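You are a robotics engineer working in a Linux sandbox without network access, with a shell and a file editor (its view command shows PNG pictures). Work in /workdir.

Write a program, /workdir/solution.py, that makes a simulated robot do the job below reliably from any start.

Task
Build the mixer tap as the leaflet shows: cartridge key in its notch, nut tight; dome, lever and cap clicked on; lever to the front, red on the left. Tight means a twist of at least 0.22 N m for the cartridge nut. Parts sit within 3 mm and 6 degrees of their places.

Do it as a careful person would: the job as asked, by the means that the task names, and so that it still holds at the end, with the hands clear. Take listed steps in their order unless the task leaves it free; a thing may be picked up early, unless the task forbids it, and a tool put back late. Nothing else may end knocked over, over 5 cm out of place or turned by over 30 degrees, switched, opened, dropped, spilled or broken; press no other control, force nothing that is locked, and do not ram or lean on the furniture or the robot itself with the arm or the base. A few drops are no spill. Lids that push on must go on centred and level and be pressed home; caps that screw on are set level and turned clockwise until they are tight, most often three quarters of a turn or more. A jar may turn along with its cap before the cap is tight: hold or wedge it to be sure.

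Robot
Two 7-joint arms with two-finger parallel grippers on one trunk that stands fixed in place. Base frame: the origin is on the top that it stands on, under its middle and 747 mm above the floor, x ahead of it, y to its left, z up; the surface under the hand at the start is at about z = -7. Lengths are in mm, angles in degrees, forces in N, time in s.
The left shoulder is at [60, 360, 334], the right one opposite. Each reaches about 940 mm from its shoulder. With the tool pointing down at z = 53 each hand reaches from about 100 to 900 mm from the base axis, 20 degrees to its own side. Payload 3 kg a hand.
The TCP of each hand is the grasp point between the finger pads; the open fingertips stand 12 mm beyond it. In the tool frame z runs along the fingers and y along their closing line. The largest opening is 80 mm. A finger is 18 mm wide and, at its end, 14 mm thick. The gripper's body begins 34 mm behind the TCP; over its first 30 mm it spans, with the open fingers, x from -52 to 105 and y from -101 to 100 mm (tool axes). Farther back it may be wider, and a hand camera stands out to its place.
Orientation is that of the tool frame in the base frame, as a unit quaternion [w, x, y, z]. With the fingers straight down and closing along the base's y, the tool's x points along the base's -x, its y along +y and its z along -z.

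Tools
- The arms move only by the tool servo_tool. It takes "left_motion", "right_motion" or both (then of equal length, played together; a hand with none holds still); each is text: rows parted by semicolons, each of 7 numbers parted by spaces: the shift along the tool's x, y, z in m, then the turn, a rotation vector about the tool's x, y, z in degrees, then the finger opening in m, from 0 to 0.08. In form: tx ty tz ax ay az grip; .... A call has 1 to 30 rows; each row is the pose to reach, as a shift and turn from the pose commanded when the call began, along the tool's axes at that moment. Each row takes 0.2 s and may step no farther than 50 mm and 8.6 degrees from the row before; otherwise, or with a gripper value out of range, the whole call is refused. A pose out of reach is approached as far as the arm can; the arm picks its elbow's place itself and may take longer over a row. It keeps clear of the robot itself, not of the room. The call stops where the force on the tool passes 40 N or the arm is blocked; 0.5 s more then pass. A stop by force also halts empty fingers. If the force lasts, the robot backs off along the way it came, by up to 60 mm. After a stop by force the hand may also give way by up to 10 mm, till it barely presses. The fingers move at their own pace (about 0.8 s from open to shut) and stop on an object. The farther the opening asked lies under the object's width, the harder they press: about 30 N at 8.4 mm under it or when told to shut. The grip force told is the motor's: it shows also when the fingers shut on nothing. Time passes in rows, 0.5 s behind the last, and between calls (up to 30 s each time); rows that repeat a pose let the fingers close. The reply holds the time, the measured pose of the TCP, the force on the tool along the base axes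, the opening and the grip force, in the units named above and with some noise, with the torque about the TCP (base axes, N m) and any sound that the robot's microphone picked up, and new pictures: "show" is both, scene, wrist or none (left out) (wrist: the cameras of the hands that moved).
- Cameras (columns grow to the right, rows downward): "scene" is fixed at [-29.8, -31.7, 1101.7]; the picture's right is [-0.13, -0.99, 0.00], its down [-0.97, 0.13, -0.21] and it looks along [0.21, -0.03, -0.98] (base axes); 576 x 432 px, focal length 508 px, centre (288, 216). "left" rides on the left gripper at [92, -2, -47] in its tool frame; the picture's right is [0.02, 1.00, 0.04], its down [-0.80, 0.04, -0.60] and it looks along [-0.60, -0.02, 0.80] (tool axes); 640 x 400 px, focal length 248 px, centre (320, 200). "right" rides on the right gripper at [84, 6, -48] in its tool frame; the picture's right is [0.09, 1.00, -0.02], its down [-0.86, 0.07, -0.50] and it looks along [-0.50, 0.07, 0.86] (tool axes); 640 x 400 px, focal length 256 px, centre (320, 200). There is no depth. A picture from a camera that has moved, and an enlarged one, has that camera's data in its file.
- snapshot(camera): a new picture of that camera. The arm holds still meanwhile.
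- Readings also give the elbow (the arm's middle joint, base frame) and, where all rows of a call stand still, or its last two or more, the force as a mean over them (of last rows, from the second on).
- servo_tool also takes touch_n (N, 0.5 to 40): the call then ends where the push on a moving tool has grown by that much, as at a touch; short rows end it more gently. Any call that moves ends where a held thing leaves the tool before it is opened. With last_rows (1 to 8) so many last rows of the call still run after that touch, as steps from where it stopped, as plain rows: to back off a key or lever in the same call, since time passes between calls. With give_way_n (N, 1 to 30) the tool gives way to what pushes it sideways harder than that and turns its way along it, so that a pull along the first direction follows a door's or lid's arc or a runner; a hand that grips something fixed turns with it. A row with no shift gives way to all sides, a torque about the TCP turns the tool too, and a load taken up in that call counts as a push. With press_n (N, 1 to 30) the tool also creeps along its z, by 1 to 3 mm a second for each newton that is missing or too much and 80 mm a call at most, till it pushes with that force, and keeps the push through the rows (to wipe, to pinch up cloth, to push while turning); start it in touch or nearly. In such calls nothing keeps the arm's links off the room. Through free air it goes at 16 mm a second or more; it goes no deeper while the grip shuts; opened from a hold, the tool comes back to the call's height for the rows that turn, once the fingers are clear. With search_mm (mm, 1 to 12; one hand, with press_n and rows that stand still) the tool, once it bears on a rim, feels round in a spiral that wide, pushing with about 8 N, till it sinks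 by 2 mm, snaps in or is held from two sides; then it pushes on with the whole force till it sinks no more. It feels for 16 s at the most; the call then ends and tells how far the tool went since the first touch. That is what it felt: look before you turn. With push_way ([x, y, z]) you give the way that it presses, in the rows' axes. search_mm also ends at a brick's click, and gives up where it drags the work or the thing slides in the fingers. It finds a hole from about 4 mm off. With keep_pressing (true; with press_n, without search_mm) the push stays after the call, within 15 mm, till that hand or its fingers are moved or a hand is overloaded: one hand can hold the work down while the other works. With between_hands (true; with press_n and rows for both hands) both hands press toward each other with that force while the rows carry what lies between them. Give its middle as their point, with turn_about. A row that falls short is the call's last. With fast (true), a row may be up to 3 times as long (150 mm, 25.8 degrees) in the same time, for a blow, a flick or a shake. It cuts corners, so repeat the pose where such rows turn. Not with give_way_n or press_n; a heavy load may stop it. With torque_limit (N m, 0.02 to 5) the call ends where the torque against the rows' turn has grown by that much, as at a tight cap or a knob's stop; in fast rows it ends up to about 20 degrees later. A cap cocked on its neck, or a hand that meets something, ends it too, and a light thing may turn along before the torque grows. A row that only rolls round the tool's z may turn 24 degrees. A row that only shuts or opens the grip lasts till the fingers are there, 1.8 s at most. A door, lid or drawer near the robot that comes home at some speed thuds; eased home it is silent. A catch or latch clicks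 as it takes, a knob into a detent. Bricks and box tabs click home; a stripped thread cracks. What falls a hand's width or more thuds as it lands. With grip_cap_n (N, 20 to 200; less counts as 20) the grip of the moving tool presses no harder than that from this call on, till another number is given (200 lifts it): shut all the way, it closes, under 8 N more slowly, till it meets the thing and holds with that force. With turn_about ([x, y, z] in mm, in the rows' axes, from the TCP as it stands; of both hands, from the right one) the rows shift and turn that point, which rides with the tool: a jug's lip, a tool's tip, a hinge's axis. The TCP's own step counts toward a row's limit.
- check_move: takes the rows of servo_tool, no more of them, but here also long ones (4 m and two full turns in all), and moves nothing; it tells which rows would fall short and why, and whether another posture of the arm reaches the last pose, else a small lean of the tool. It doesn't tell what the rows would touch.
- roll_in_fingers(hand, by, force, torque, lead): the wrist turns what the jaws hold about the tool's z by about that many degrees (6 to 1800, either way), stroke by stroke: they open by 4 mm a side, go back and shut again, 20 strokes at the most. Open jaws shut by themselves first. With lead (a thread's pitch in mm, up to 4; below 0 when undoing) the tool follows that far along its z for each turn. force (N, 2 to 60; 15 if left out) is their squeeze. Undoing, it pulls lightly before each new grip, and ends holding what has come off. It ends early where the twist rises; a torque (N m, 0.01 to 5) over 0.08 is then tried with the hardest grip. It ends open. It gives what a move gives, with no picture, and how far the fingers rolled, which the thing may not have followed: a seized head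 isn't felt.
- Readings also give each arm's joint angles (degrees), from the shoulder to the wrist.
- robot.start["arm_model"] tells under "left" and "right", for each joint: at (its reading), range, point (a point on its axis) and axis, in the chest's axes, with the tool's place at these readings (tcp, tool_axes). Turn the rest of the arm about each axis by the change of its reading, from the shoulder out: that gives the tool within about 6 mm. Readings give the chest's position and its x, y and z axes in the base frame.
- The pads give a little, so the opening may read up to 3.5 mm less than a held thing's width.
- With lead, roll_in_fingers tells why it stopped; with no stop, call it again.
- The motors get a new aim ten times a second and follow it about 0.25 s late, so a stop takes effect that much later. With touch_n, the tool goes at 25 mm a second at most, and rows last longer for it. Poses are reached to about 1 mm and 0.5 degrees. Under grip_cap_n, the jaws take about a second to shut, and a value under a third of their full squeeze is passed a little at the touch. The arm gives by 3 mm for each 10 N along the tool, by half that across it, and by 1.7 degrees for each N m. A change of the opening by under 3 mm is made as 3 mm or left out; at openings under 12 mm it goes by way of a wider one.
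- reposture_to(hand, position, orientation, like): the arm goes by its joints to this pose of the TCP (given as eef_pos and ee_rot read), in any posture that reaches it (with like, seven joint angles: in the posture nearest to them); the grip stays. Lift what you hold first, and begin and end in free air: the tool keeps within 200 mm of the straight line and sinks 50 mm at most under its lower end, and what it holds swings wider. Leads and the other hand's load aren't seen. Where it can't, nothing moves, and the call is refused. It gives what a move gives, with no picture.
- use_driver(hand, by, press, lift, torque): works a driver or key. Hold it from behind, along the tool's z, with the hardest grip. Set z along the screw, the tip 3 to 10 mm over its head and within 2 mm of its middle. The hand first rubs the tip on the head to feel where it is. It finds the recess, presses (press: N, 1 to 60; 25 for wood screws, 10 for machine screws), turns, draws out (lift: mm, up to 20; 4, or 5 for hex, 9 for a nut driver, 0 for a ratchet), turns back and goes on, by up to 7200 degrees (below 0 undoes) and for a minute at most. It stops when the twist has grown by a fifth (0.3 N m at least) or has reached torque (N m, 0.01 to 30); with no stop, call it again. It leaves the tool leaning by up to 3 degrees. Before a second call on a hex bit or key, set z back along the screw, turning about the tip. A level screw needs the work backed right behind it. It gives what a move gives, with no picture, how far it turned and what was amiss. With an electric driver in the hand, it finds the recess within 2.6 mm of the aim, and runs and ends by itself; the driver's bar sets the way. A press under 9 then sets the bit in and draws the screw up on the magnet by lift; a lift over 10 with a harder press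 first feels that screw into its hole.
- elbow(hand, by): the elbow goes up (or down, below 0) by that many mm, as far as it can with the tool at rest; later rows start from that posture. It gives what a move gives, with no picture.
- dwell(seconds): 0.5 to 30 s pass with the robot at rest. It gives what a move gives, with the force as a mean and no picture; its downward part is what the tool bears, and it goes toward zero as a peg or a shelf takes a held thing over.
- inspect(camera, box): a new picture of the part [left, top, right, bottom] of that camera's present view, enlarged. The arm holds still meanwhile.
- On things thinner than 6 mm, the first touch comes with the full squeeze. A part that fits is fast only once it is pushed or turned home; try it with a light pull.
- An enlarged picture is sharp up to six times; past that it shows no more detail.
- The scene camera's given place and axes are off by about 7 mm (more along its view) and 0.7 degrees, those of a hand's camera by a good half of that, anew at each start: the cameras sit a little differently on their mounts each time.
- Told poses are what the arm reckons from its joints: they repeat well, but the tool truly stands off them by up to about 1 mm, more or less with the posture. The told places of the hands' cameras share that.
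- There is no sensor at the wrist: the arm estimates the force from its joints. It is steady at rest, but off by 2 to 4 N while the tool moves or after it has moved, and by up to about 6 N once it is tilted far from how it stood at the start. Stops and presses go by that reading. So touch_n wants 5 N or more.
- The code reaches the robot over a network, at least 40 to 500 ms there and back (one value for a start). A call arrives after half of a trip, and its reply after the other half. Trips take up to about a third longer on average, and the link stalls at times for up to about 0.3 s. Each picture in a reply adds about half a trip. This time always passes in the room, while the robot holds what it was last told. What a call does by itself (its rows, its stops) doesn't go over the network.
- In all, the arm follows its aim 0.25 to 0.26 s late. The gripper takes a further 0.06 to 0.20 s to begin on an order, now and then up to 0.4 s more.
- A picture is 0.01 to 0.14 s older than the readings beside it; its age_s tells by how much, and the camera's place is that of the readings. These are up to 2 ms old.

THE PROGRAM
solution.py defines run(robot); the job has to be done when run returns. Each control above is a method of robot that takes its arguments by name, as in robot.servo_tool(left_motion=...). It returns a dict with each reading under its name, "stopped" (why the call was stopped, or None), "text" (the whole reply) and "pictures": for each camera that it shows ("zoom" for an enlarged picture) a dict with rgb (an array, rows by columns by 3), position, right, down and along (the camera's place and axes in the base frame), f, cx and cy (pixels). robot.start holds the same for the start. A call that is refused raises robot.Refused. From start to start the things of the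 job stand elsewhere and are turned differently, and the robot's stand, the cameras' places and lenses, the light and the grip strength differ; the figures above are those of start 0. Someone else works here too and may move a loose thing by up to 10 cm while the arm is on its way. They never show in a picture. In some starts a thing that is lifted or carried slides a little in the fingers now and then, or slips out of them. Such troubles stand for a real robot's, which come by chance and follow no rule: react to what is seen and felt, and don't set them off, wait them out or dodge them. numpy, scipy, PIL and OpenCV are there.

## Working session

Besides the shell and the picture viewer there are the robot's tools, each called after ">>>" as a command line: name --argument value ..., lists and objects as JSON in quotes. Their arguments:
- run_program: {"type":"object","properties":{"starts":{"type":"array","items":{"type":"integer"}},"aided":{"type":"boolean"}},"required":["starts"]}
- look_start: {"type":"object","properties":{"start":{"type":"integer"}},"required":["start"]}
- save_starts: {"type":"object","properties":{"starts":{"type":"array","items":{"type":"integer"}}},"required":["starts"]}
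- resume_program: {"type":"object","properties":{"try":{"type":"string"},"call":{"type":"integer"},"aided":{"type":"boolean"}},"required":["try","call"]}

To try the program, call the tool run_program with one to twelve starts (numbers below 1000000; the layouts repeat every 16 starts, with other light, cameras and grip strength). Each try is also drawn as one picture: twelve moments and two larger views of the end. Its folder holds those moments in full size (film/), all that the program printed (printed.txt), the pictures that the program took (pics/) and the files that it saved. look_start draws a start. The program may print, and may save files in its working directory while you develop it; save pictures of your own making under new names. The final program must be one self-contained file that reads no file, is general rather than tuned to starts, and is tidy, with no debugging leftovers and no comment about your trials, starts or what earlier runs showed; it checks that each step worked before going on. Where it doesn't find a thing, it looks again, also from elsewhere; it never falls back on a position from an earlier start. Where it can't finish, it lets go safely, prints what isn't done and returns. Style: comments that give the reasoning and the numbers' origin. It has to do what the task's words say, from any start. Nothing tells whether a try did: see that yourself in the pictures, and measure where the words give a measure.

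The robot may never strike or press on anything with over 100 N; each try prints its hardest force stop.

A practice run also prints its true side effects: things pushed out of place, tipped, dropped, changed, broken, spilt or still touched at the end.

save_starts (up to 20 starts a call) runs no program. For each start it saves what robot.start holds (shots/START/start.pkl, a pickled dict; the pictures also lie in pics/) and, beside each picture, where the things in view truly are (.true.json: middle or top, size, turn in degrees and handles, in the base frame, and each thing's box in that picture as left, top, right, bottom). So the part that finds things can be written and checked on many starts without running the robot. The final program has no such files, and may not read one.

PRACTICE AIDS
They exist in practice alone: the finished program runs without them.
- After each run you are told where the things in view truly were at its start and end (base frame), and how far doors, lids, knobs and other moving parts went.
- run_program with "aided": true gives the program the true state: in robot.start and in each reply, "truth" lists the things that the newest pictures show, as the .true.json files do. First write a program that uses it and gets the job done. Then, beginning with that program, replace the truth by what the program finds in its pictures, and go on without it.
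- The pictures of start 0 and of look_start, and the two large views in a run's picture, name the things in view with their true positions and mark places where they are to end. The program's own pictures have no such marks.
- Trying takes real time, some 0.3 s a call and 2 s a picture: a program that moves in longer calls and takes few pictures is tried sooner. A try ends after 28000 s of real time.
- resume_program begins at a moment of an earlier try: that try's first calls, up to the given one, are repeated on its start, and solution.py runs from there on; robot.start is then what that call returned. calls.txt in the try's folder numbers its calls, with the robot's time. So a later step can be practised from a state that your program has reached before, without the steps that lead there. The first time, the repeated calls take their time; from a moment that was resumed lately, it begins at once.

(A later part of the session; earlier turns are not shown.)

```bash
cd /workdir && sed -n 1,330p src/6_job.py
```

```text
# --------------------------------------------------------------------------------------------
# The bench: what stands where, and how the hands get about on it
# --------------------------------------------------------------------------------------------

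# The plainest parts are looked for first; their spots are then left out for the others.
SEARCH_ORDER = ['cartridge', 'stop', 'cap', 'lever', 'ring', 'nut', 'spout', 'dome']
LOOKOUTS = [(300, 170, 500), (330, 330, 480), (240, 150, 470)]  # the left camera's; used in turn
TWISTS = (-100, 0, 100)  # the wrist's turns from which the body is measured
REST_POSTURE = [-29, -35, -34, 136, -19, 75, 18]  # from this the elbow arrives on top at the tap
ROOM_COST = [np.inf, 70, 30, 12, 4, 0]  # by Terrain.room, in units of one degree of tilt


def effort(arm, pose, fingers, terrain, lift):
    """How hard it is to get down to a pose from `lift` over it; infinite if it can't be done."""
    strain = max(arm.strain(raised(pose, z)) for z in (0, lift / 2, lift))
    return np.inf if strain >= 1 else 40 * strain ** 2 + ROOM_COST[terrain.room(pose, fingers)]


class Bench:
    def __init__(self, robot):
        self.arms = [Arm(robot, 'left'), Arm(robot, 'right')]
        self.table, self.scale = -5.0, 0.98  # first guesses, until the body has been measured
        self.ground = np.maximum(robot_heights(), 300 * (COARSE.xy[..., 0] > 400))
        self.body = self.base = None
        self.loose, self.fitted = [], []
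        self.mistaken = []  # sightings that a close look did not bear out
        self.rims = {}      # the middle of the body's rim as each arm reckons it, by TWISTS
        self.lookouts = itertools.cycle(LOOKOUTS)

    def model(self, kind, **options):
        return Model(kind, self.scale, **options)

    def things(self):
        return [thing for thing in (self.base, self.body, *self.loose, *self.fitted) if thing]

    def terrain(self, coreless=(), without=()):
        return Terrain([self.ground] + [thing.heights(core=thing not in coreless)
                                        for thing in self.things() if thing not in without])

    def top(self):
        """The z of the top of the tap as it stands."""
        return max(thing.top() for thing in (self.body, *self.fitted))

    def route(self, arm, target, load):
        """The lowest way to a target that keeps hand and load well off everything."""
        terrain = self.terrain()
        points = np.vstack([HAND_POINTS, finger_points(max(arm.width, arm.opening)), *load])
        routes = []
        for turning in ((0, 1), (0.5, 1), (0, 0.5), (0.3, 0.7)):
            poses, needs = arm.arc(arm.aim, target, turning), []
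            for pose in poses:
                at = apply(pose, points)
                # Loose parts may have been moved meanwhile; none stands higher than 66 mm.
                needs.append(pose[2, 3] + max(terrain.overlap(at, 15) + 15,
                                              self.table + 75 - at[:, 2].min(), 0))
            needs = maximum_filter1d(needs, 3)
            heights = np.minimum(np.maximum.accumulate(needs),
                                 np.maximum.accumulate(needs[::-1])[::-1])
            routes.append((heights.mean() + 0.3 * len(poses),
                           [raised(pose, z - pose[2, 3]) for pose, z in zip(poses, heights)]))
        return min(routes, key=lambda route: route[0])[1] + [target]

    def travel(self, arm, target, load=()):
        first, *rest = self.route(arm, target, load)
        # The arm cuts corners, so it waits a row at both ends of the level part.
        arm.move(first, first, *rest[:-1], *rest[-2:], pace=30)

    def park(self, arm):
        rest = shift(200, 735 * arm.sign, 400) @ turn(z=70 * arm.sign) @ DOWN
        if gap(arm.pose, rest) > 20:
            self.travel(arm, rest)
            if abs(arm.joints - REST_POSTURE).max() > 30:  # the elbow creeps round over time
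                arm.take_posture(REST_POSTURE)

    def make_way_for(self, arm):
        for other in self.arms:
            if other is not arm or abs(arm.joints[4]) > 60:
                self.park(other)

    def over_tap(self, arm, z, yaw):
        """An easy upright pose on the tap's axis, turned about as asked."""
        terrain, fingers = self.terrain(coreless=[self.body, *self.fitted]), finger_points(56)
        poses = {more: self.on_axis(arm, turn(z=yaw + more) @ DOWN) for more in range(-180, 180, 15)}
        poses = {more: raised(pose, z - pose[2, 3]) for more, pose in poses.items()}
        return poses[min(poses, key=lambda more: effort(arm, poses[more], fingers, terrain, 40)
                         + 0.05 * abs(more))]

    def on_axis(self, arm, pose):
        """Where this arm has to go for a pose that is given from the middle of the body's rim."""
        twist = arm.twist(shift(*self.body.pose[:3, 3]) @ pose)
        return shift(*(np.interp(twist, TWISTS, values) for values in self.rims[arm].T)) @ pose

    def go_aloft(self):
        """Brings both cameras high over the top, looking straight down."""
        x, y, z = next(self.lookouts)
        for arm in self.arms:
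            arm.opening = WIDE
            if arm.pose[2, 3] < 370:
                self.travel(arm, shift(460, 300 * arm.sign, 400) @ DOWN)
        for arm in self.arms:
            tool = DOWN @ turn(y=35) @ shift(*-arm.mount[:3, 3])
            self.travel(arm, shift(x, y * arm.sign, z) @ tool)

    def survey(self, wanted):
        """Looks for the wanted kinds of parts, and maps all else that stands about."""
        views = [arm.overview() for arm in self.arms]
        for arm, view in zip(self.arms, views):
            arm.palette = view.palette = Palette(view)
        walls = wall_heights(views, self.table)
        allowed = (walls == 0) & (robot_heights() < 20)
        if not self.rims:
            self.find_tap(views, allowed)
        allowed &= distance_from(self.body.heights() > FREE) > 12
        self.loose = []
        for kind in sorted(wanted, key=SEARCH_ORDER.index):
            model = self.model(kind)
            # A spot is given up only once two close looks have failed on it.
            doubts = sum(COARSE.near(t.pose, 12) for t in self.mistaken if t.kind == kind)
            pose, merit = find(views, model, self.table, allowed & (doubts < 2))
            if merit > 0.12:
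                self.loose.append(Thing(model, pose))
                allowed &= ~COARSE.near(pose, model.radius + 8)
        known = np.any([thing.heights() > FREE for thing in self.things()], axis=0)
        self.ground = ground_heights(views, self.table, walls, known)

    def find_tap(self, views, allowed):
        model, base = self.model('body'), self.model('base')
        pose, merit = find(views, model, self.table, allowed)
        if merit < 0.15:
            raise Trouble("the tap's body is not in sight")
        foot = raised(pose, base.height - model.height)[:3, 3]
        guess, _ = best_turn(views, base, [posed(foot, yaw) for yaw in range(-90, 90, 2)])
        guess, _ = refine(views, base, guess, (2, 2, 2, 0, 0, 5), (4, 3, 2))
        self.base, self.body = Thing(base, guess), Thing(model, placed(guess, pose[:3, 3]))
        self.table = pose[2, 3] - model.height

    def measure_tap(self, arm):
        """The body's rim and notch as this arm reckons them, from three sides."""
        views, middle = [], self.body.pose[:3, 3]
        terrain, fingers = self.terrain(), finger_points(arm.opening)
        for twist in TWISTS:
            yaw = arm.bearing(middle) + arm.sign * (twist - 45)
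            pose = shift(*middle) @ turn(z=yaw) @ shift(z=45) @ DOWN
            while terrain.room(pose, fingers) < 5:
                pose = raised(pose, 10)
            self.travel(arm, pose)
            views.append(arm.look(middle - (0, 0, 8), 32))
        if not self.rims:
            self.scale = self.measure_scale(views)
        model = self.model('body', round_only=True)
        pose, share = match(views, model, [self.body.pose], (4, 4, 6), (5, 5, 5, 0, 0, 0))
        if share < 0.4:
            raise Trouble("the tap's rim does not show clearly")
        self.rims[arm] = np.array([refine([view], model, pose, (2, 2, 0, 0, 0, 0))[0][:3, 3]
                                   for view in views])
        model = self.model('body')
        pose, _ = best_turn(views, model, [posed(pose[:3, 3], yaw) for yaw in range(0, 360, 2)])
        self.body = Thing(model, refine(views, model, pose, (1, 1, 1, 0, 0, 10))[0])
        self.table = pose[2, 3] - model.height

    def measure_scale(self, views):
        def fit(scale, guess, span):
            model = Model('body', scale, round_only=True)
            return match(views, model, [guess], span, (5, 5, 5, 0, 0, 0), keep=1)

        rough = {scale: fit(scale, self.body.pose, (4, 4, 6)) for scale in np.arange(0.9, 1.07, 0.015)}
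        scale = max(rough, key=lambda scale: rough[scale][1])
        scales = scale + np.linspace(-0.024, 0.024, 17)
        shares = np.array([fit(other, rough[scale][0], (0, 0, 0))[1] for other in scales])
        return float(np.average(scales, weights=ramp(shares, shares.max() - 0.1, shares.max())))

    def locate(self, views, thing):
        """Measures a loose part closely. Returns the share of its edges that were found."""
        model, core = thing.model, self.model(thing.kind, round_only=True)
        upright = posed(thing.pose[:3, 3], heading(thing.pose[:3, 0]), 10 * (thing.kind == 'spout'))
        fits = []
        for middle, tilts in ((thing.pose, (-4, 0, 4)), (upright, range(-16, 17, 4))):
            guesses = [middle @ turn(y=y) @ turn(x) for x in tilts for y in tilts]
            fits.append(match(views, core, guesses, (5, 5, 7), (5, 5, 5, 5, 5, 0), step=1.2, keep=8))
            if fits[-1][1] > 0.7:
                break
        pose, share = max(fits, key=lambda fit: fit[1])
        if model.shape.marks:
            pose, _ = best_turn(views, model, [pose @ turn(z=yaw) for yaw in range(0, 360, 2)])
            pose, _ = refine(views, model, pose, (2, 2, 2, 2, 2, 20))
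        if share > SEEN:
            thing.pose = pose
        return share


# --------------------------------------------------------------------------------------------
# The job
# --------------------------------------------------------------------------------------------

@dataclass
class Step:
    """One of the leaflet's steps. Heights are those of the part's origin over the body's rim;
    they follow from the shapes, stacked as the leaflet shows."""
    kind: str
    name: str
    tips: float     # where the fingertips go, from the part's origin
    width: float    # the part's width there
    entry: float    # the height at which its close fit begins
    seat: float     # the height at which it is home
    short: float    # how far over the seat it is let go, where fingertips or thread stop it
    push: float     # the force with which it is put on; push fits take up to 25 N
    span: float     # the opening at which the fingertips can press on its top
    facing: float = None  # where its x points, counted from the tap's back; None if it is round
    clicks: bool = False


STEPS = [
    Step('ring', 'lower glide ring', -8.5, 51.4, 6.2, -53.5, 4.0, 18, 44),
    # The whole length of the pads is needed to hold the spout's overhang.
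    Step('spout', 'spout', -22.0, 51.3, 35.5, -17.8, 0.0, 18, 44, facing=180),
    Step('ring', 'upper glide ring', -8.5, 51.4, 6.2, -11.4, 4.0, 18, 44),
    Step('cartridge', 'cartridge', 1.5, 22.8, 33.8, 3.0, 0.0, 30, 0, facing=0),
    Step('nut', 'cartridge nut', -14.0, 46.6, 19.8, 7.1, 4.5, 8, 27),
    Step('stop', 'heat stop ring', -9.0, 32.6, 23.6, 14.7, 2.5, 20, 25),
    Step('dome', 'dome', -23.0, 53.2, 34.4, 16.6, 0.0, 30, 28, clicks=True),
    Step('lever', 'lever', -22.0, 45.4, 60.1, 45.8, 0.0, 30, 16, facing=180, clicks=True),
    Step('cap', 'red and blue cap', -7.5, 17.6, 58.8, 53.2, 1.3, 10, 0, facing=90, clicks=True),
]

TILTS = (0, -10, 10, -20, 20, -30, 30)  # of the hand, about the fingers' closing line
PLAY = 9.0    # how much wider than a part the fingers open
HOVER = 60.0  # how far over its grip a part is looked at
GIVE = 0.45   # mm for each N by which the aim has to lie beyond what the tool pushes on
CLOSE = 1.8   # a part this near to a height has got there: arm and pictures err by under 1 mm


@dataclass
class Plan:
    cost: float
    step: Step
    arm: Arm
    thing: Thing
    grip: np.ndarray  # the hand's pose in the part's frame
    spin: float       # where the part's x will point on the tap
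    home: np.ndarray = None  # where the part lay when it was taken


class Job(Bench):
    def __init__(self, robot):
        super().__init__(robot)
        self.troubles = (Trouble, robot.Refused)
        self.to_do = list(STEPS)
        self.plan = None      # for the part in hand, or else for the last one
        self.holding = False
        self.fast = False     # whether the last part on the tap has clicked or come tight
        self.stale = False    # whether the last survey may no longer hold

    def build(self):
        self.persist(self.prepare)
        while self.to_do:
            if self.to_do[0].kind == 'lever':  # its handle will be in the way
                self.persist(self.spout_to_front)
            self.persist(self.fit, self.to_do[0])
            self.to_do.pop(0)
        if abs(wrap(heading(self.spout.pose[:3, 0]) - self.back - 180)) > 2:
            self.persist(self.spout_to_front)

    def persist(self, action, *arguments, tries=7):
        for tries_left in reversed(range(tries)):
            try:
                return action(*arguments)
            except self.troubles as trouble:
                self.free_hands()
                if not tries_left:
                    raise
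                print(f'Trying again: {trouble}')

    def prepare(self):
        self.rims = {}
        self.go_aloft()
        for arm in self.arms:
            arm.calibrate()
        self.survey([step.kind for step in self.to_do])
        for arm in self.arms:
            self.make_way_for(arm)
            self.measure_tap(arm)

    def fit(self, step):
        if len(self.fitted) + len(self.to_do) == len(STEPS):  # it is not on the tap yet
            if self.stale or not any(thing.kind == step.kind for thing in self.loose):
                self.go_aloft()
                self.survey([other.kind for other in self.to_do])
            self.stale = True
            self.take(step)
            self.put()
            self.stale = False
            self.let_go()
        self.finish()

    @property
    def back(self):
        """The heading of the tap's back, square to the long side of its base."""
        return heading(self.base.pose[:3, 0])

    @property
    def spout(self):
        return next((thing for thing in self.fitted if thing.kind == 'spout'), None)

    # ---- Choosing a grip

    def seat(self, plan):
        """The hand's pose when the part that it holds is home."""
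        return self.on_axis(plan.arm, shift(z=self.scale * plan.step.seat) @ turn(z=plan.spin) @ plan.grip)

    def over(self, step):
        """How far over its seat a part hangs well clear of the tap."""
        seat = self.body.pose[2, 3] + self.scale * step.seat
        return self.top() + 18 + self.model(step.kind).height - seat

    def short(self, step, grip):
        """How far over its seat a part is let go. The palm has to stay off the body's rim."""
        palm = apply(grip, [(x, 0, -34) for x in (-22, 22)])[:, 2].min()
        return max(4 - palm - self.scale * step.seat, step.short)

    def plans(self, step, thing):
        """The ways to take a part and to fit it."""
        fingers, over = finger_points(self.scale * step.width + PLAY), self.over(step)
        at_part = self.terrain(coreless=[thing])
        at_tap = self.terrain(coreless=[self.body, *self.fitted], without=[thing])
        facing = (step.facing or 0) + (heading(self.body.pose[:3, 0]) if step.facing == 0 else self.back)
        floor = max(self.table, at_tap.heights[COARSE.index(thing.pose[:3, 3])])
        tips = np.clip(floor + 1.2 - thing.pose[2, 3], self.scale * step.tips, max(step.tips, -4))
        # The pads' grooves hold the spout's hub against its overhang best at these angles.
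        yaws = range(0, 360, 45 if step.kind == 'spout' else 15)
        for arm, tilt in itertools.product(self.arms, TILTS):
```

```bash
cd /workdir && sed -n 330,670p src/6_job.py; cat dev/rec.py dev/build.py dev/guard.py dev/l.sh dev/v.py dev/show.py
```

```text
        for arm, tilt in itertools.product(self.arms, TILTS):
            depth = TIP * np.cos(np.radians(tilt)) + 7 * abs(np.sin(np.radians(tilt)))
            level = shift(z=tips + depth) @ DOWN @ turn(y=tilt)
            ends = {yaw: raised(self.seat(Plan(0, step, arm, thing, level, facing + yaw)),
                                self.short(step, level)) for yaw in yaws}
            end_costs = {yaw: effort(arm, ends[yaw], fingers, at_tap, over) for yaw in yaws}
            twists = {yaw: arm.twist(ends[yaw]) for yaw in yaws}
            for yaw in yaws:
                grip = turn(z=yaw) @ level
                start, twist = thing.pose @ grip, arm.twist(thing.pose @ grip)
                end = min(yaws if step.facing is None else [yaw],
                          key=lambda other: end_costs[other] + 0.01 * abs(twists[other] - twist))
                cost = effort(arm, start, fingers, at_part, 110) + end_costs[end]
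                cost += abs(tilt) + 5 * (tilt != 0)
                cost += 0.02 * (gap(arm.pose, start) + abs(twist - arm.twist(arm.pose)))
                if step.kind == 'cartridge':  # the neck must not hide the key from the camera
                    cost += 40 * ramp(abs(wrap(yaw)), 80, 40)
                if cost < np.inf:
                    yield Plan(cost, step, arm, thing, grip, facing + end - yaw)

    def ranked(self, step, things):
        plans = (plan for thing in things for plan in self.plans(step, thing))
        return sorted(plans, key=lambda plan: plan.cost)

    def choose(self, step, things, refused):
        """The easiest plan that the arm says it can follow."""
        for plan in self.ranked(step, things):
            arm, start, end = plan.arm, plan.thing.pose @ plan.grip, self.seat(plan)
            if len(refused) > 60 or any(arm is other and apart(pose, start) < 12 for other, pose in refused):
                continue
            self.make_way_for(arm)
            hover, over = raised(start, 110), raised(end, self.over(step))
            if arm.reaches([*arm.arc(arm.pose, hover, spacing=6)[1:], start,
                            *arm.arc(hover, over, spacing=6), raised(end, self.short(step, plan.grip))]):
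                return plan
            refused.append((arm, start))
        raise Trouble(f'no hand gets at the {step.name}')

    # ---- Taking a part

    def approach(self, step):
        """Brings a hand over the part and measures it. The closer look may call for another
        grip, and then for another look."""
        things, refused = [thing for thing in self.loose if thing.kind == step.kind], []
        if not things:
            raise Trouble(f'the {step.name} is not in sight')
        self.uncover(step, things)
        plan = self.choose(step, things, refused)
        for _ in range(4):
            arm, thing = plan.arm, plan.thing
            arm.opening = WIDE
            self.travel(arm, raised(thing.pose @ plan.grip, HOVER))
            if self.locate([arm.look(*thing.ball(8))], thing) < SEEN:
                self.mistaken.append(thing)
                raise Trouble(f'the {step.name} is not where it was seen')
            plan = self.choose(step, [thing], refused)
            if plan.arm is arm and apart(arm.pose, placed(thing.pose @ plan.grip, arm.pose[:3, 3])) < 12:
                return plan
        raise Trouble(f'no steady way to take the {step.name}')

    def take(self, step):
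        plan = self.plan = self.approach(step)
        arm, plan.home = plan.arm, plan.thing.pose
        arm.set_opening(self.scale * step.width + PLAY)
        near = plan.thing.top() - plan.home[2, 3] - self.scale * step.tips + 6
        arm.move(plan.home @ shift(z=near) @ plan.grip, pace=5, touch_n=8)
        stopped = arm.go(plan.home @ plan.grip, pace=3, touch_n=8)
        if stopped and apart(arm.pose, plan.home @ plan.grip) > 4:
            raise Trouble(f'the fingers met something on their way to the {step.name}')
        arm.set_opening(0)
        if not self.grips():
            raise Trouble(f'the fingers did not close on the {step.name}')
        plan.grip = inverse(plan.home) @ arm.pose
        self.check_hold()
        self.loose.remove(plan.thing)
        self.holding = True
        arm.move(plan.thing.pose @ shift(z=20) @ plan.grip, pace=4)  # off its stand
        if not self.grips():
            raise Trouble(f'the {step.name} slipped')

    def grips(self):
        """Whether the opening is the part's width, less what the pads give."""
        return -4 < self.plan.arm.width - self.scale * self.plan.step.width < 1.5

    def check_hold(self):
        """Measures how the part now sits in the fingers: it may slide or pivot between them."""
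        plan = self.plan
        arm, thing = plan.arm, plan.thing
        thing.pose = arm.pose @ inverse(plan.grip)
        view = arm.look(*thing.ball(10, core=True))
        guesses = [arm.pose @ turn(y=tip) @ inverse(plan.grip) for tip in range(-30, 31, 3)]
        pose, share = match([view], thing.model, guesses, (7, 0.8, 8), (4, 0.5, 4, 1, 8, 2),
                            keep=6, axes=arm.pose[:3, :3])
        if share < SEEN or not self.grips():
            raise Trouble(f'the {plan.step.name} does not sit well in the fingers')
        thing.pose, plan.grip = pose, inverse(pose) @ arm.pose

    def carry(self, target):
        plan = self.plan
        self.travel(plan.arm, target, [apply(inverse(plan.grip), plan.thing.underside())])

    def free_hands(self):
        """After a trouble: sets down what is held, and opens and lifts the hand."""
        if self.plan is None:
            return
        plan, arm = self.plan, self.plan.arm
        at_tap = gap(arm.pose, self.body.pose) < 20
        if self.holding and at_tap and not self.grips():
            self.let_go()  # it may well have fallen into place; `finish` will see
            return
        if self.holding and arm.width > 5:
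            with contextlib.suppress(*self.troubles):
                if at_tap or gap(arm.pose, plan.home) > 20:
                    self.carry(raised(plan.home @ plan.grip, 45))
                arm.go(plan.home @ plan.grip, pace=3, touch_n=6)
        self.holding = False
        arm.set_opening(max(arm.width, self.scale * plan.step.width) + PLAY)
        if arm.pose[2, 3] < self.top() + 15:
            arm.go(raised(arm.aim, 45), pace=10)

    # ---- Fitting it

    def put(self):
        """Carries the part over the tap, starts it gently, and pushes it as far as it can go
        in the fingers."""
        plan, step, arm = self.plan, self.plan.step, self.plan.arm
        over, started = self.over(step), self.scale * (step.entry - step.seat) - 4
        self.carry(raised(self.seat(plan), over))
        for _ in range(4):
            before = plan.grip
            self.check_hold()
            if apart(before, plan.grip) > 2.5:  # it has moved: make up for that and look again
                arm.move(raised(self.seat(plan), over), pace=5, touch_n=8)
                continue
            arm.move(raised(self.seat(plan), over - 10), pace=4, touch_n=8)
            if self.lower(raised(self.seat(plan), started), 10):
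                break
            arm.move(raised(self.seat(plan), over), pace=5)
        else:
            raise Trouble(f'the {step.name} does not go on')
        arm.heard.clear()
        short = self.short(step, plan.grip)
        self.lower(raised(self.seat(plan), short), step.push, 0 if short else GIVE * step.push)

    def lower(self, goal, force, beyond=0.0):
        """Lowers the hand to a goal and pushes on it. Where the part catches on an edge, it is
        jiggled, a little wider each time. Returns whether the hand got there."""
        arm = self.plan.arm
        for size in (0.0, 0.8, 1.4, 2.0):
            if size:
                self.jiggle(size)
            arm.push(raised(goal, -beyond), force)
            if not self.grips():
                raise Trouble(f'the {self.plan.step.name} slipped')
            if arm.pose[2, 3] - goal[2, 3] < CLOSE:
                return True
        return False

    def jiggle(self, size):
        """Circles the part and turns it to and fro under a push of 6 N."""
        arm = self.plan.arm
        axis, poses = (arm.aim @ inverse(self.plan.grip))[:3, 3], []
        for angle in np.linspace(0, 4 * np.pi, 25):
            radius = size * min(angle, 4 * np.pi - angle, 2) / 2
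            poses.append(shift(*axis + (radius * np.cos(angle), radius * np.sin(angle), -6 * GIVE))
                         @ turn(z=4 * size * np.sin(angle / 2)) @ shift(*-axis) @ arm.aim)
        arm.servo(poses)

    def let_go(self):
        plan, arm = self.plan, self.plan.arm
        plan.thing.pose = self.seat(plan) @ inverse(plan.grip)
        self.fitted.append(plan.thing)
        self.holding, self.fast = False, self.grips() and 'snap' in arm.heard
        arm.set_opening(self.scale * plan.step.width + PLAY)
        arm.go(raised(arm.aim, max(self.top() + 30 - arm.aim[2, 3], 30)), pace=12)

    def finish(self):
        """Looks at the last part put on, and screws or presses it till it is home."""
        step, thing = self.plan.step, self.fitted[-1]
        self.make_way_for(self.plan.arm)
        for efforts in range(4):
            pose = self.gauge(thing)
            if pose is None or self.askew(pose):
                self.fitted.pop()
                self.stale = pose is None
                self.loose += [] if pose is None else [Thing(thing.model, pose)]
                raise Trouble(f'the {step.name} does not sit on the tap as it should')
            high = pose[2, 3] - thing.pose[2, 3]
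            if step.kind == 'nut':
                home = self.fast and high < CLOSE
            elif step.clicks:  # a click takes 1.4 mm; one that wasn't heard has to be seen
                home = self.fast or (efforts > 1 and high < 0.9)
            else:  # the spout will push the lower ring on ahead of it
                home = high < (CLOSE if self.spout else 25)
            if home:
                return
            self.fast = self.screw(pose) if step.kind == 'nut' else self.press(pose)
        raise Trouble(f'the {step.name} does not go home')

    def askew(self, pose):
        """Whether the last part has to come off again."""
        step, seat = self.plan.step, self.fitted[-1].pose
        turned = abs(wrap(heading(pose[:3, 0]) - heading(seat[:3, 0])))
        if step.kind == 'ring' and pose[2, 3] < self.body.pose[2, 3]:
            return False
        return not self.fast and (gap(pose, seat) > 3 or lean(pose) > 8 or (
            step.kind != 'spout' and step.facing is not None and turned > (4 if step.kind == 'cap' else 8)))

    def gauge(self, thing):
        """The pose in which pictures show a part on the tap, or None."""
        arm, others = self.plan.arm, [t for t in (self.body, *self.fitted) if t is not thing]
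        screens = [(other.model, other.pose) for other in others]
        core = self.model(thing.kind, screens=screens, round_only=True)
        highest = max(other.top() for other in others) + core.height + 5 - thing.pose[2, 3]
        near = [raised(thing.pose, z) for z in (0, 4, 8)]
        far = [raised(thing.pose, z) @ turn(x, y) for z in np.arange(0, highest, 8)
               for x in range(-21, 22, 7) for y in range(-21, 22, 7)]
        arm.opening = WIDE
        fits = []
        for more in (0, 80):
            height = max(self.top() + 30, min(arm.aim[2, 3], self.top() + 80))
            self.travel(arm, self.over_tap(arm, height, hand_yaw(arm.pose) + more))
            view = arm.look(*thing.ball(25 if more else 14, core=True))
            fits.append((*match([view], core, near, (0.8, 0.8, 2.4), (0.5, 0.5, 3, 2, 2, 0)), view))
            if fits[-1][1] < 0.6:
                fits.append((*match([view], core, far, (6, 6, 4), (4, 4, 4, 5, 5, 0), 1.5, 8), view))
            if fits[-1][1] > 0.6:
                break
        pose, share, view = max(fits, key=lambda fit: fit[1])
        if share < SEEN:
            return None
        if thing.model.shape.marks and thing.kind != 'spout':
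            model = self.model(thing.kind, screens=screens)
            pose, _ = best_turn([view], model, [pose @ turn(z=yaw) for yaw in range(0, 360, 2)])
            pose, _ = refine([view], model, pose, (0.5, 0.5, 1, 1, 1, 20))
        return pose

    def press(self, pose):
        """Presses on a part with the fingertips. Returns whether it clicked."""
        step, arm = self.plan.step, self.plan.arm
        # A finger goes over the higher side of a part that leans.
        yaw = heading(pose[:3, 2]) + 90 if lean(pose) > 4 else hand_yaw(arm.pose)
        touch = self.over_tap(arm, self.fitted[-1].top(step.span) + TIP, yaw)
        high = pose[2, 3] - self.fitted[-1].pose[2, 3]
        arm.set_opening(self.scale * step.span)
        self.travel(arm, raised(touch, max(self.top() + 30 - touch[2, 3], high + 15)))
        arm.heard.clear()
        arm.go(raised(touch, high + 4), pace=4, touch_n=8)
        lowest = self.body.pose[2, 3] - 30  # the palm stays off the rim
        arm.push(raised(touch, max(-34 * GIVE, lowest - touch[2, 3])), 32, pace=1.5)
        arm.move(raised(touch, max(self.top() + 30 - touch[2, 3], high + 15)), pace=12)
        return 'snap' in arm.heard

    def screw(self, pose):
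        """Screws the nut down. Returns whether it held against 0.4 N m, twice running: that is
        well over the 0.22 asked for, yet under what the pads can pass on."""
        arm = self.plan.arm
        grip = self.over_tap(arm, pose[2, 3] + self.scale * self.plan.step.tips + TIP, hand_yaw(arm.pose))
        self.travel(arm, raised(grip, self.top() + 30 - grip[2, 3]))
        arm.set_opening(self.scale * self.plan.step.width + PLAY)
        arm.move(grip, pace=5, touch_n=10)
        if self.fast:  # tight though not down, so it is cocked on its thread
            arm.roll(-400, lead=-1.5)
        tight = False
        for _ in range(6):  # the thread has about four turns of 1.5 mm
            tight = arm.roll(600, lead=1.5, torque=0.4) and arm.reply['fingers rolled'] < 20
            if tight:
                break
        arm.move(raised(arm.aim, self.top() + 30 - arm.aim[2, 3]), pace=12)
        return tight

    # ---- The spout swivels

    def uncover(self, step, things):
        """Swings the spout aside if it hangs in the way to a part."""
        spout = self.spout
        if spout is None or min(gap(thing.pose, spout.pose) for thing in things) > 260:
            return
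        was, terrain, costs = spout.pose, self.terrain(without=[self.body, *self.fitted]), {}
        for by in (0, -45, 45, -90, 90):
            sweep = [apply(was @ turn(z=part), spout.underside()) for part in np.linspace(0, by, 19)]
            if by == 0 or (costs[0] > 50 and terrain.overlap(np.vstack(sweep), 5) < 0):
                spout.pose = was @ turn(z=by)
                best = min((plan.cost for plan in self.ranked(step, things)), default=np.inf)
                costs[by] = best + 35 * (by != 0) + abs(by) / 10
        spout.pose = was
        by = min(costs, key=costs.get)
        if by:
            self.swing_spout(by)

    def spout_to_front(self):
        self.swing_spout(wrap(self.back + 180 - heading(self.spout.pose[:3, 0])))

    def swing_spout(self, by):
        """Swivels the spout, with the top of its bend between the fingertips."""
        spout, tube = self.spout, 21.0 * self.scale
        terrain, fingers = self.terrain(without=[spout]), finger_points(60)
        ways = []
        for arm, side, tilt in itertools.product(self.arms, (0, 180), range(-50, 51, 10)):
            grip = shift(106 * self.scale, 0, 13) @ turn(z=side) @ DOWN @ turn(y=tilt)
            poses = [spout.pose @ turn(z=part) @ grip for part in np.linspace(0, by, int(abs(by) / 3) + 2)]
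            cost = max(effort(arm, pose, fingers, terrain, 40) for pose in poses[::3] + poses[-1:])
            if cost < np.inf:
                ways.append((cost + abs(tilt) + 0.02 * gap(arm.pose, poses[0]), arm, poses))
        for _, arm, poses in sorted(ways, key=lambda way: way[0]):
            self.make_way_for(arm)
            if arm.reaches(arm.arc(arm.pose, raised(poses[0], 40), spacing=6)[1:] + poses[::4]):
                break
        else:
            raise Trouble('no hand gets at the spout')
        arm.opening = 60.0
        self.travel(arm, raised(poses[0], 40))
        try:
            arm.move(poses[0], pace=5, touch_n=10)
            arm.set_opening(tube + 1.5)
            arm.move(*poses[1:], touch_n=20)
            spout.pose = spout.pose @ turn(z=by)
            arm.set_opening(0)  # this centres the tube, and proves that it has come along
            if abs(arm.width - tube) > 4:
                raise Trouble('the spout is not between the fingers')
        finally:
            arm.set_opening(50)
            arm.go(raised(arm.aim, 40), pace=15)


def run(robot):
    job = Job(robot)
    try:
        job.build()
        print('The tap is built.')
    except job.troubles as trouble:
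        print(f'Giving up: {trouble}')
        print('Not done:', ', '.join(step.name for step in job.to_do) or 'spout to the front')
    for arm in job.arms:
        with contextlib.suppress(*job.troubles):
            job.park(arm)
import pickle,os,sys
np.set_printoptions(suppress=True,precision=2,linewidth=200)
def log(*a):
    with open('log.txt','a') as f: print(*a,file=f)
def P(p): return '[%.1f %.1f %.1f|y%.1f l%.1f]'%(*p[:3,3],heading(p[:3,0]) if p[2,2]>0 else wrap(hand_yaw(p)),min(lean(p),180-lean(p)))
_n=[0];_view_of=Arm.view_of
def view_of(self,picture,rgb=None,factor=1):
    v=_view_of(self,picture,rgb,factor);_n[0]+=1;v.n=_n[0];os.makedirs('v',exist_ok=True)
    raw=np.clip(picture['rgb'] if rgb is None else rgb,0,255).astype(np.uint8)
    who=sys._getframe(2).f_code.co_name
    pickle.dump((dict(rgb=raw,focal=v.focal,centre=v.centre+.5,camera=v.camera,tool=v.tool,opening=v.opening),self.palette and vars(self.palette)),open(f'v/{v.n:03d}_{self.side}_{who}.pkl','wb'))
    log('   view',v.n,who);return v
Arm.view_of=view_of
class Spy:
    def __init__(s,r): s.r=r;s.start=r.start;s.Refused=r.Refused;s.n=0
    def __getattr__(s,name):
        def call(**k):
            s.n+=1;r=getattr(s.r,name)(**k)
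            if name not in('inspect','snapshot'):
                side=k.get('hand') or ('left' if 'left_motion' in k else 'right');rows=k.get(side+'_motion','').count(';')+1
                extra=' | '.join(l for l in r['text'].split('\n') if l and 'joints allow' not in l and not l.startswith(('left_','right_','chest','time')))
                st=''
                if side+'_eef_pos' in r: st='%s w%.1f F%s T%s q%s'%(r[side+'_eef_pos'],r[side+'_gripper_width'],np.round(r[side+'_wrist_force']).astype(int).tolist(),np.round(r[side+'_wrist_torque'],2).tolist(),np.round(r[side+'_joint angles']).astype(int).tolist())
                log(' #%d'%s.n,name.replace('servo_tool','s'),side[0],rows,{a:b for a,b in k.items() if 'motion' not in a} or '',st.replace(', ',','),extra[:400])
            return r
        return call

def dump(job,name):
    T=lambda t:t and (t.kind,t.pose)
    st={k:vars(job)[k] for k in('table','scale','ground','fast','stale')}
    arms=[{k:(vars(v) if k=='palette' else v) for k,v in vars(a).items() if k not in('robot','reply')} for a in job.arms]
    pickle.dump((st,arms,[job.rims.get(a) for a in job.arms],[T(t) for t in job.loose],[T(t) for t in job.fitted],T(job.body),T(job.base),job.arms[0].robot.n),open(f'state_{name}.pkl','wb'))
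    log('STATE',name,'call',job.arms[0].robot.n)
def undump(robot,run,name):
    import glob
    st,arms,rims,loose,fitted,body,base,n=pickle.load(open(glob.glob(f'/workdir/runs/{run}*/state_{name}.pkl')[0],'rb'))
    job=Job.__new__(Job);vars(job).update(st,arms=[],mistaken=[],lookouts=itertools.cycle(LOOKOUTS[1:]+LOOKOUTS[:1]),plan=None,holding=False,to_do=STEPS[len(fitted):])
    if robot: robot=Spy(robot);robot.n=n;job.troubles=(Trouble,robot.Refused);r=robot.dwell(seconds=.5)
    for d in arms:
        a=Arm.__new__(Arm);vars(a).update(d);a.robot=robot;a.palette=Palette.__new__(Palette);vars(a.palette).update(d['palette']);job.arms.append(a)
        if robot:
            a.read(r)
            if apart(a.aim,a.pose)>2.5: a.forget_aim()
    T=lambda t:Thing(job.model(t[0]),t[1])
    job.rims=dict(zip(job.arms,rims));job.loose=[T(t) for t in loose];job.fitted=[T(t) for t in fitted];job.body=T(body);job.base=T(base);return job
def wrapm(cls,name):
    old=getattr(cls,name)
    def deco(f): setattr(cls,name,lambda self,*a,**k:f(lambda:old(self,*a,**k),self,*a,**k))
    return deco
_match=match;_sh=[]
def match(*a,**k):
    r=_match(*a,**k);_sh.append(round(r[1],2));_sh[:-6]=[];_fit[0]=r[0];return r
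_fit=[None]
_find=find
def find(v,m,*a,**k):
    r=_find(v,m,*a,**k);log('  FIND',m.kind,r[0] is not None and P(r[0]),round(r[1],2));return r
@wrapm(Arm,'servo')
def _(f,s,*a,**k): r=f();log('      err',(s.pose-s.aim)[:3,3],rotation_vector(s.pose@inverse(s.aim)));return r
@wrapm(Bench,'measure_tap')
def _(f,s,a): f();log('TAP %.3f'%s.scale,s.rims[a].ravel(),P(s.body.pose),'back %.1f'%s.back,_sh[-1])
@wrapm(Bench,'locate')
def _(f,s,v,t): p=t.pose;r=f();log('LOCATE',t.kind,'v%d'%v[-1].n,P(p),'->',P(t.pose),round(r,2));return r
@wrapm(Job,'approach')
def _(f,s,st): p=f();log('PLAN',p.arm.side,round(p.cost),P(p.thing.pose@p.grip),'rel',P(p.grip),round(p.spin));return p
@wrapm(Job,'check_hold')
def _(f,s):
    g=s.plan.grip
    try: f()
    finally: d=inverse(s.plan.arm.pose)@_fit[0]@g;log('HOLD',s.plan.step.kind,'v%d'%_n[0],d[:3,3].round(1),rotation_vector(d).round(1),_sh[-1],'w',s.plan.arm.width)
@wrapm(Job,'lower')
def _(f,s,goal,*a): r=f();p=s.plan;log('LOWER',p.step.kind,r,(p.arm.pose-goal)[:3,3].round(1),p.arm.heard);return r
@wrapm(Job,'jiggle')
def _(f,s,size): p=s.plan;log('JIGGLE',p.step.kind,size,'H %.1f'%(((p.arm.pose@inverse(p.grip))[2,3]-s.body.pose[2,3])/s.scale),(p.arm.pose-s.seat(p))[:2,3]);f()
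@wrapm(Job,'gauge')
def _(f,s,t):
    _sh.clear();p=f();log('GAUGE',t.kind,'v%d'%_n[0],p is not None and '%s l%.1f y%.1f'%((p-t.pose)[:3,3].round(1),lean(p),wrap(heading(p[:3,0])-heading(t.pose[:3,0]))),*_sh);return p
for _name in ('press','screw','swing_spout'):
    @wrapm(Job,_name)
    def _(f,s,a,_name=_name): r=f();log(_name.upper(),a if _name[1]=='w' else '',r);return r
@wrapm(Job,'fit')
def _(f,s,step):
    k=9-len(s.to_do)
    if not os.path.exists(f'state_{k}.pkl'): dump(s,k)
    f()
@wrapm(Job,'free_hands')
def _(f,s): log('TROUBLE',str(sys.exc_info()[1])[:200]);f()
_Job_init=Job.__init__
Job.__init__=lambda s,robot:_Job_init(s,Spy(robot))
import glob,sys
src=''.join(open(f).read() for f in sorted(glob.glob('/workdir/src/*.py'))).rstrip()+'\n'
open('/workdir/dev/sol.py','w').write(src)
extra=''.join('\n\n'+open(f'/workdir/dev/{n}.py').read() for n in sys.argv[1:])
open('/workdir/solution.py','w').write(src+extra)
_run=run
def run(robot):
    import traceback
    try: _run(robot)
    except Exception as e:
        open('crash.txt','w').write(traceback.format_exc());print('CRASH',repr(e)[:200],traceback.extract_tb(e.__traceback__)[-1].lineno)
#!/bin/bash
# usage: l.sh RUN [grep -v pattern]
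cat /workdir/runs/$1*/log.txt | grep -v "^      err" | grep -v -E "${2:-XXXX}" | sed -E "s/; the commanded pose now.*got//; s/ .(left|right) hand.: the force on the tool changed by as much as was asked/ TOUCH/" | cut -c1-${W:-210}
import sys;sys.path.insert(0,'/workdir/dev')
import glob,pickle,cv2,numpy as np
from mont import mont
run=sys.argv[1];sc=float(sys.argv[2]);ims=[]
for n in sys.argv[3:]:
    f=glob.glob(f'/workdir/runs/{run}*/v/{int(n):03d}_*')[0];im=pickle.load(open(f,'rb'))[0]['rgb'].copy()
    if im.shape[1]>640: im=cv2.resize(im,(640,400),interpolation=cv2.INTER_AREA)
    cv2.putText(im,f.split('/')[-1][:-4],(3,22),0,.8,(255,255,0),2);ims.append(im)
mont(ims,'/workdir/dev/m.png',min(len(ims),int(1300/(640*sc))),sc)
import sys;sys.path.insert(0,'/workdir/dev')
from sol import *;from data import *;from mont import mont
np.set_printoptions(suppress=True,precision=2,linewidth=200)
def crop(v,point,radius,fits=(),size=300,text=''):
    c=v.project(np.array(point,float));h=radius/v.pixel_size(np.array(point,float));k=size/2/h
    A=np.array([[k,0,size/2-k*c[0]],[0,k,size/2-k*c[1]]]);im=np.clip(cv2.warpAffine(getattr(v,'raw',v.image),A,(size,size),flags=cv2.INTER_CUBIC),0,255).astype(np.uint8)
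    for (m,p),col in zip(fits,[(255,0,255),(0,255,255),(255,255,0)]):
        for u in v.project(m.edges(v,p)[0]): cv2.circle(im,tuple(np.round((A@np.r_[u,1])*4).astype(int).tolist()),3,col,-1,cv2.LINE_AA,2)
    cv2.putText(im,text,(3,14),0,.45,(255,255,0));return im
def load(run,n):
    d,p=pickle.load(open(glob.glob(f'/workdir/runs/{run}*/v/{n:03d}_*')[0],'rb'));v=View(**d,palette=None);v.raw=d['rgb']
    if p: v.palette=Palette.__new__(Palette);vars(v.palette).update(p)
    elif v.size[0]>1000: v.palette=Palette(v)
    return v
```

```bash
cd /workdir && free -m && df -h . | tail -1 && du -sh runs && W=170 dev/l.sh 028 "   view" | awk '/STATE 6/,0' | grep -v check_move | cut -c1-190 | head -90
```

```text
               total        used        free      shared  buff/cache   available
Mem:            3984         326        3662          13         216        3658
Swap:              0           0           0
/dev/vda        252G  2.6G   79G   4% /
940M	runs
STATE 6 call 221
 #223 s r 13  [395.2,-132.4,114.5] w80.1 F[0,2,0] T[-0.48,0.02,-0.11] q[25,2,9,155,-1,22,-128] 
 #224 s r 13  [439.1,-150.3,71.7] w80.1 F[2,1,0] T[-0.21,0.26,-0.08] q[23,14,6,149,-4,17,-125] 
LOCATE dome v45 [439.5 -150.5 21.9|y37.0 l0.0] -> [440.1 -150.9 22.9|y37.0 l0.1] 0.76
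PLAN right 4 [440.1 -150.8 13.0|y157.0 l0.1] rel [0.0 0.0 -9.9|y120.0 l0.0] 43
 #227 s r 3  [439.0,-150.3,71.9] w60.1 F[2,1,0] T[-0.2,0.26,-0.09] q[23,14,6,149,-4,17,-125] 
 #228 s r 7 {'touch_n': 8} [440.5,-150.5,40.9] w60.1 F[-2,1,-2] T[-0.09,-0.15,-0.02] q[26,19,2,148,-4,13,-125] 
 #229 s r 10 {'touch_n': 8} [440.2,-151.0,13.3] w60.1 F[0,2,-2] T[-0.43,-0.01,-0.13] q[26,24,2,147,-5,9,-124] 
 #230 s r 3  [440.1,-151.4,13.4] w49.9 F[0,0,0] T[-0.11,0.0,-0.13] q[25,24,2,147,-5,8,-125] 
HOLD dome v46 [-0.4  0.5 -0.1] [-0.2  0.1  0. ] 0.88 w 49.9
 #232 s r 6  [440.4,-151.5,33.3] w49.9 F[2,3,-2] T[-0.41,0.21,-0.1] q[24,21,3,148,-5,11,-125] 
 #233 s r 10  [350.6,-121.1,154.3] w49.9 F[2,2,-1] T[-0.24,0.14,-0.09] q[28,-9,12,161,4,28,-126] 
HOLD dome v47 [ 0.1  0.  -0. ] [-0.1 -0.2 -0. ] 0.86 w 49.9
 #235 s r 3 {'touch_n': 8} [350.8,-121.2,144.2] w49.9 F[-1,2,-1] T[-0.26,0.04,-0.12] q[28,-7,12,161,4,26,-126] 
 #236 s r 19 {'touch_n': 10} [350.8,-120.6,107.9] w49.9 F[1,-1,-1] T[-0.1,0.08,0.01] q[27,0,12,161,0,19,-123] 
LOWER dome True [-0.2  0.4  0. ] []
 #237 s r 14 {'touch_n': 30} [351.6,-120.9,91.6] w50.2 F[1,1,0] T[-0.46,0.11,0.09] q[27,4,12,160,-3,16,-121] heard: snap | stopped in row 14 TOUCH
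LOWER dome True [ 0.6  0.1 -3.3] ['snap']
 #238 s r 3  [350.8,-121.1,91.5] w60.1 F[0,0,-1] T[-0.18,0.2,0.01] q[27,4,12,160,-3,16,-121] 
 #239 s r 5  [350.6,-120.8,150.3] w60.1 F[0,2,-4] T[-0.41,0.04,-0.04] q[28,-8,13,161,4,27,-126] 
 #240 s r 5  [350.6,-120.8,149.9] w80.1 F[1,0,-3] T[-0.28,0.07,0.01] q[28,-8,13,161,4,27,-126] 
GAUGE dome v48 [ 0.3 -0.   0.6] l0.2 y0.0 0.89
 #242 s r 17  [434.9,-461.5,283.4] w80.1 F[0,2,-2] T[-0.38,0.04,-0.15] q[-12,-25,-3,152,-2,53,-60] 
 #243 s r 17  [198.7,-734.9,399.9] w80.1 F[0,-1,-2] T[0.12,0.05,-0.02] q[-54,-29,-14,137,-7,72,7] 
 #245 s l 17  [485.7,516.2,310.3] w60.1 F[0,-1,-1] T[-0.03,0.16,0.08] q[-18,-15,-2,138,-1,57,30] 
 #246 s l 17  [534.0,264.9,247.4] w60.1 F[0,0,-1] T[-0.09,0.14,-0.04] q[-3,-4,14,137,2,47,46] 
 #247 s l 17  [434.8,9.4,185.0] w60.1 F[2,-1,-2] T[0.03,0.36,0.05] q[14,8,28,134,-5,39,70] 
 #248 s l 16  [249.4,-143.0,125.9] w60.1 F[1,-2,-1] T[0.06,0.16,0.11] q[36,20,32,129,-19,35,95] 
 #249 s l 9 {'touch_n': 10} [250.1,-142.9,86.0] w60.1 F[0,0,0] T[-0.14,0.05,0.15] q[38,26,30,128,-25,31,99] 
 #250 s l 3  [250.1,-142.8,86.1] w22.1 F[0,0,0] T[-0.14,0.05,0.15] q[38,26,30,128,-25,31,99] 
 #251 s l 1 {'touch_n': 20} [250.1,-142.8,85.6] w22.1 F[0,1,0] T[-0.17,0.08,0.14] q[38,26,30,128,-25,31,99] 
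 #252 s l 3  [250.2,-142.8,85.6] w19.8 F[0,1,0] T[-0.2,0.07,0.12] q[38,26,30,128,-26,31,99] 
 #253 s l 3  [250.2,-142.8,85.6] w49.7 F[0,1,0] T[-0.19,0.08,0.14] q[38,26,30,128,-26,31,99] 
 #254 s l 3  [250.7,-142.9,125.8] w49.7 F[1,0,-2] T[-0.19,0.14,-0.21] q[35,21,33,129,-20,35,95] 
SWING_SPOUT 0.0 None
STATE 7 call 254
 #255 s l 17  [444.5,24.0,188.0] w49.7 F[0,-1,-3] T[-0.04,-0.06,0.02] q[14,7,27,135,-5,39,68] 
 #256 s l 17  [534.4,281.5,251.3] w49.7 F[0,-1,-2] T[-0.06,-0.12,-0.14] q[-2,-5,11,138,2,48,44] 
 #257 s l 17  [476.5,530.7,314.1] w49.7 F[2,0,-1] T[-0.07,0.04,0.01] q[-16,-16,-6,138,-2,57,29] 
 #258 s l 16  [205.9,735.0,399.2] w49.7 F[0,-1,-2] T[0.05,0.06,-0.02] q[-40,-31,-24,136,-13,73,12] 
 #260 s r 14  [429.9,-567.7,226.9] w80.1 F[1,0,-3] T[0.0,-0.01,-0.01] q[-34,-12,4,149,1,43,10] 
 #261 s r 14  [503.5,-354.3,69.8] w80.1 F[1,0,-2] T[-0.25,0.13,-0.07] q[-15,16,14,147,-12,18,28] 
LOCATE lever v49 [502.5 -354.2 17.2|y146.7 l0.0] -> [501.3 -353.4 23.0|y146.9 l0.9] 0.7
PLAN right 0 [501.4 -353.5 14.0|y-18.1 l0.9] rel [0.0 0.0 -9.0|y-165.0 l0.0] 193
 #264 s r 3  [503.1,-354.2,69.8] w52.0 F[2,1,-2] T[-0.33,0.22,-0.04] q[-15,16,14,147,-12,18,27] 
 #265 s r 6 {'touch_n': 8} [501.4,-353.6,40.8] w52.0 F[1,1,-1] T[-0.21,0.21,0.07] q[-13,20,11,147,-18,13,32] 
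 #266 s r 9 {'touch_n': 8} [502.1,-353.8,14.2] w52.0 F[2,0,0] T[-0.23,0.15,0.03] q[-10,25,7,145,-20,9,34] 
 #267 s r 3  [502.1,-353.9,14.0] w42.4 F[1,0,0] T[-0.24,0.07,0.06] q[-10,25,7,145,-20,10,34] 
HOLD lever v50 [ 0.  -0.2  0.1] [-0.1  0.9  0.3] 0.83 w 42.4
 #269 s r 6  [502.2,-354.1,33.5] w42.4 F[-1,0,-4] T[-0.26,-0.12,-0.11] q[-12,22,10,146,-18,12,33] 
 #270 s r 18  [351.5,-120.8,154.9] w42.4 F[1,1,-4] T[-0.31,-0.01,-0.07] q[4,-11,38,160,14,29,2] 
HOLD lever v51 [-0. -0.  0.] [0. 0. 0.] 0.76 w 42.4
 #272 s r 3 {'touch_n': 8} [351.4,-120.5,145.0] w42.4 F[0,0,-3] T[-0.06,0.04,0.08] q[4,-9,38,161,13,26,3] 
 #273 s r 6 {'touch_n': 10} [351.7,-120.3,133.1] w42.4 F[0,2,-1] T[-0.32,0.21,-0.14] q[2,-6,39,161,10,24,5] 
LOWER lever True [0.5 0.1 0. ] ['snap']
 #274 s r 12 {'touch_n': 30} [351.6,-119.8,123.5] w42.4 F[0,-2,-3] T[-0.06,-0.05,-0.09] q[1,-4,40,161,6,22,8] heard: snap | stopped in row 10 TOUCH
LOWER lever True [0.4 0.6 0. ] ['snap']
 #275 s r 3  [351.4,-120.9,123.5] w52.5 F[1,1,0] T[-0.28,0.22,0.02] q[1,-4,40,161,6,22,7] 
 #276 s r 4  [351.3,-120.2,162.7] w52.5 F[0,0,-3] T[-0.07,0.0,-0.17] q[5,-13,37,160,15,30,1] 
 #277 s r 5  [350.3,-120.9,162.6] w80.1 F[-2,-1,-1] T[0.02,-0.11,-0.23] q[5,-13,37,160,15,31,1] 
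GAUGE lever v52 [-0.1  0.1  0.8] l0.2 y1.6 0.7
STATE 8 call 278
 #279 s r 16  [431.0,-474.2,294.5] w80.1 F[0,1,-2] T[-0.39,-0.16,-0.11] q[-26,-26,9,151,5,55,2] 
 #280 s r 15  [199.7,-734.9,399.8] w80.1 F[1,0,-2] T[-0.2,0.1,-0.14] q[-54,-29,-13,137,-6,72,6] 
 #282 s l 18  [449.5,609.3,320.3] w79.8 F[2,-1,-3] T[-0.17,0.34,0.06] q[-19,-14,-13,136,-4,58,3] 
 #283 s l 18  [583.2,289.1,252.4] w79.8 F[1,-2,-2] T[-0.03,0.21,0.0] q[1,1,6,130,0,46,-20] 
 #284 s l 17  [496.2,-25.9,178.5] w79.8 F[0,-2,-1] T[0.07,0.17,0.12] q[14,21,26,117,4,48,-109] 
 #285 s l 17  [288.6,-221.7,75.4] w79.8 F[0,0,-2] T[-0.08,0.08,0.1] q[38,51,37,89,-27,70,-156] 
LOCATE cap v53 [289.5 -220.4 8.9|y-104.0 l0.0] -> [290.9 -221.9 9.1|y-106.6 l1.3] 0.89
PLAN left 61 [290.8 -221.7 15.6|y118.5 l18.7] rel [0.0 0.0 6.5|y-135.0 l20.0] 103
 #288 s l 3  [288.5,-221.5,75.4] w25.5 F[0,0,-2] T[-0.07,0.08,0.09] q[38,51,37,89,-27,70,-156] 
 #289 s l 10 {'touch_n': 8} [289.9,-222.2,28.8] w25.5 F[0,-2,-4] T[0.1,0.05,0.16] q[40,56,35,88,-30,66,-157] 
 #290 s l 5 {'touch_n': 8} [290.0,-222.9,15.5] w25.5 F[0,-2,-3] T[0.03,0.01,0.08] q[40,57,34,88,-31,65,-157] 
 #291 s l 3  [290.1,-222.9,15.7] w15.3 F[0,-2,-3] T[0.03,0.02,0.08] q[40,57,34,88,-31,65,-157] 
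HOLD cap v54 [0.1 1.1 0.3] [-0.3 -1.2  0.5] 0.83 w 15.3
 #293 s l 6  [290.0,-223.9,35.9] w14.8 F[0,-1,-3] T[0.01,0.02,-0.21] q[40,55,36,88,-30,66,-158] 
 #294 s l 19  [310.7,-193.0,108.0] w14.8 F[-1,-2,-2] T[0.14,-0.08,-0.12] q[34,44,38,96,-25,69,-159] 
 #295 s l 19  [332.6,-155.5,174.6] w14.8 F[0,-1,-1] T[-0.03,0.09,0.01] q[23,26,37,115,3,51,-111] 
 #296 s l 19  [349.8,-121.7,169.6] w14.8 F[0,2,-2] T[-0.32,-0.02,0.04] q[67,12,-9,136,-22,16,46] 
HOLD cap v55 [ 0.3  0.1 -0.1] [ 0.1  0.2 -0.1] 0.83 w 14.8
 #298 s l 3 {'touch_n': 8} [350.0,-121.8,160.0] w14.8 F[-1,0,-2] T[-0.27,-0.01,0.11] q[67,14,-9,136,-23,15,48] 
 #299 s l 7 {'touch_n': 10} [350.4,-121.4,151.7] w14.8 F[0,1,-1] T[-0.18,-0.01,0.09] q[67,15,-10,135,-24,14,48] stopped in row 7 TOUCH
JIGGLE cap 0.8 H 58.9 [ 0.14 -0.81]
 #300 s l 25  [350.2,-120.4,148.3] w15.1 F[1,2,-2] T[0.0,0.06,0.16] q[67,15,-10,136,-24,14,48] 
 #301 s l 1 {'touch_n': 10} [350.1,-120.3,147.9] w15.1 F[1,4,1] T[0.01,0.04,0.23] q[67,15,-10,136,-24,14,48] 
LOWER cap True [-0.2  0.3  0.7] []
 #302 s l 1 {'touch_n': 10} [350.1,-120.3,147.9] w15.1 F[1,3,1] T[0.01,0.02,0.23] q[67,15,-10,136,-24,14,48] 
LOWER cap True [-0.2  0.3  0.7] []
 #303 s l 3  [350.1,-120.2,147.9] w26.0 F[0,-1,-2] T[-0.08,-0.03,0.2] q[67,15,-10,136,-24,13,48] 
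 #304 s l 3  [350.1,-121.4,177.4] w26.0 F[0,0,-3] T[-0.15,-0.07,-0.14] q[66,11,-8,136,-22,17,46] 
```

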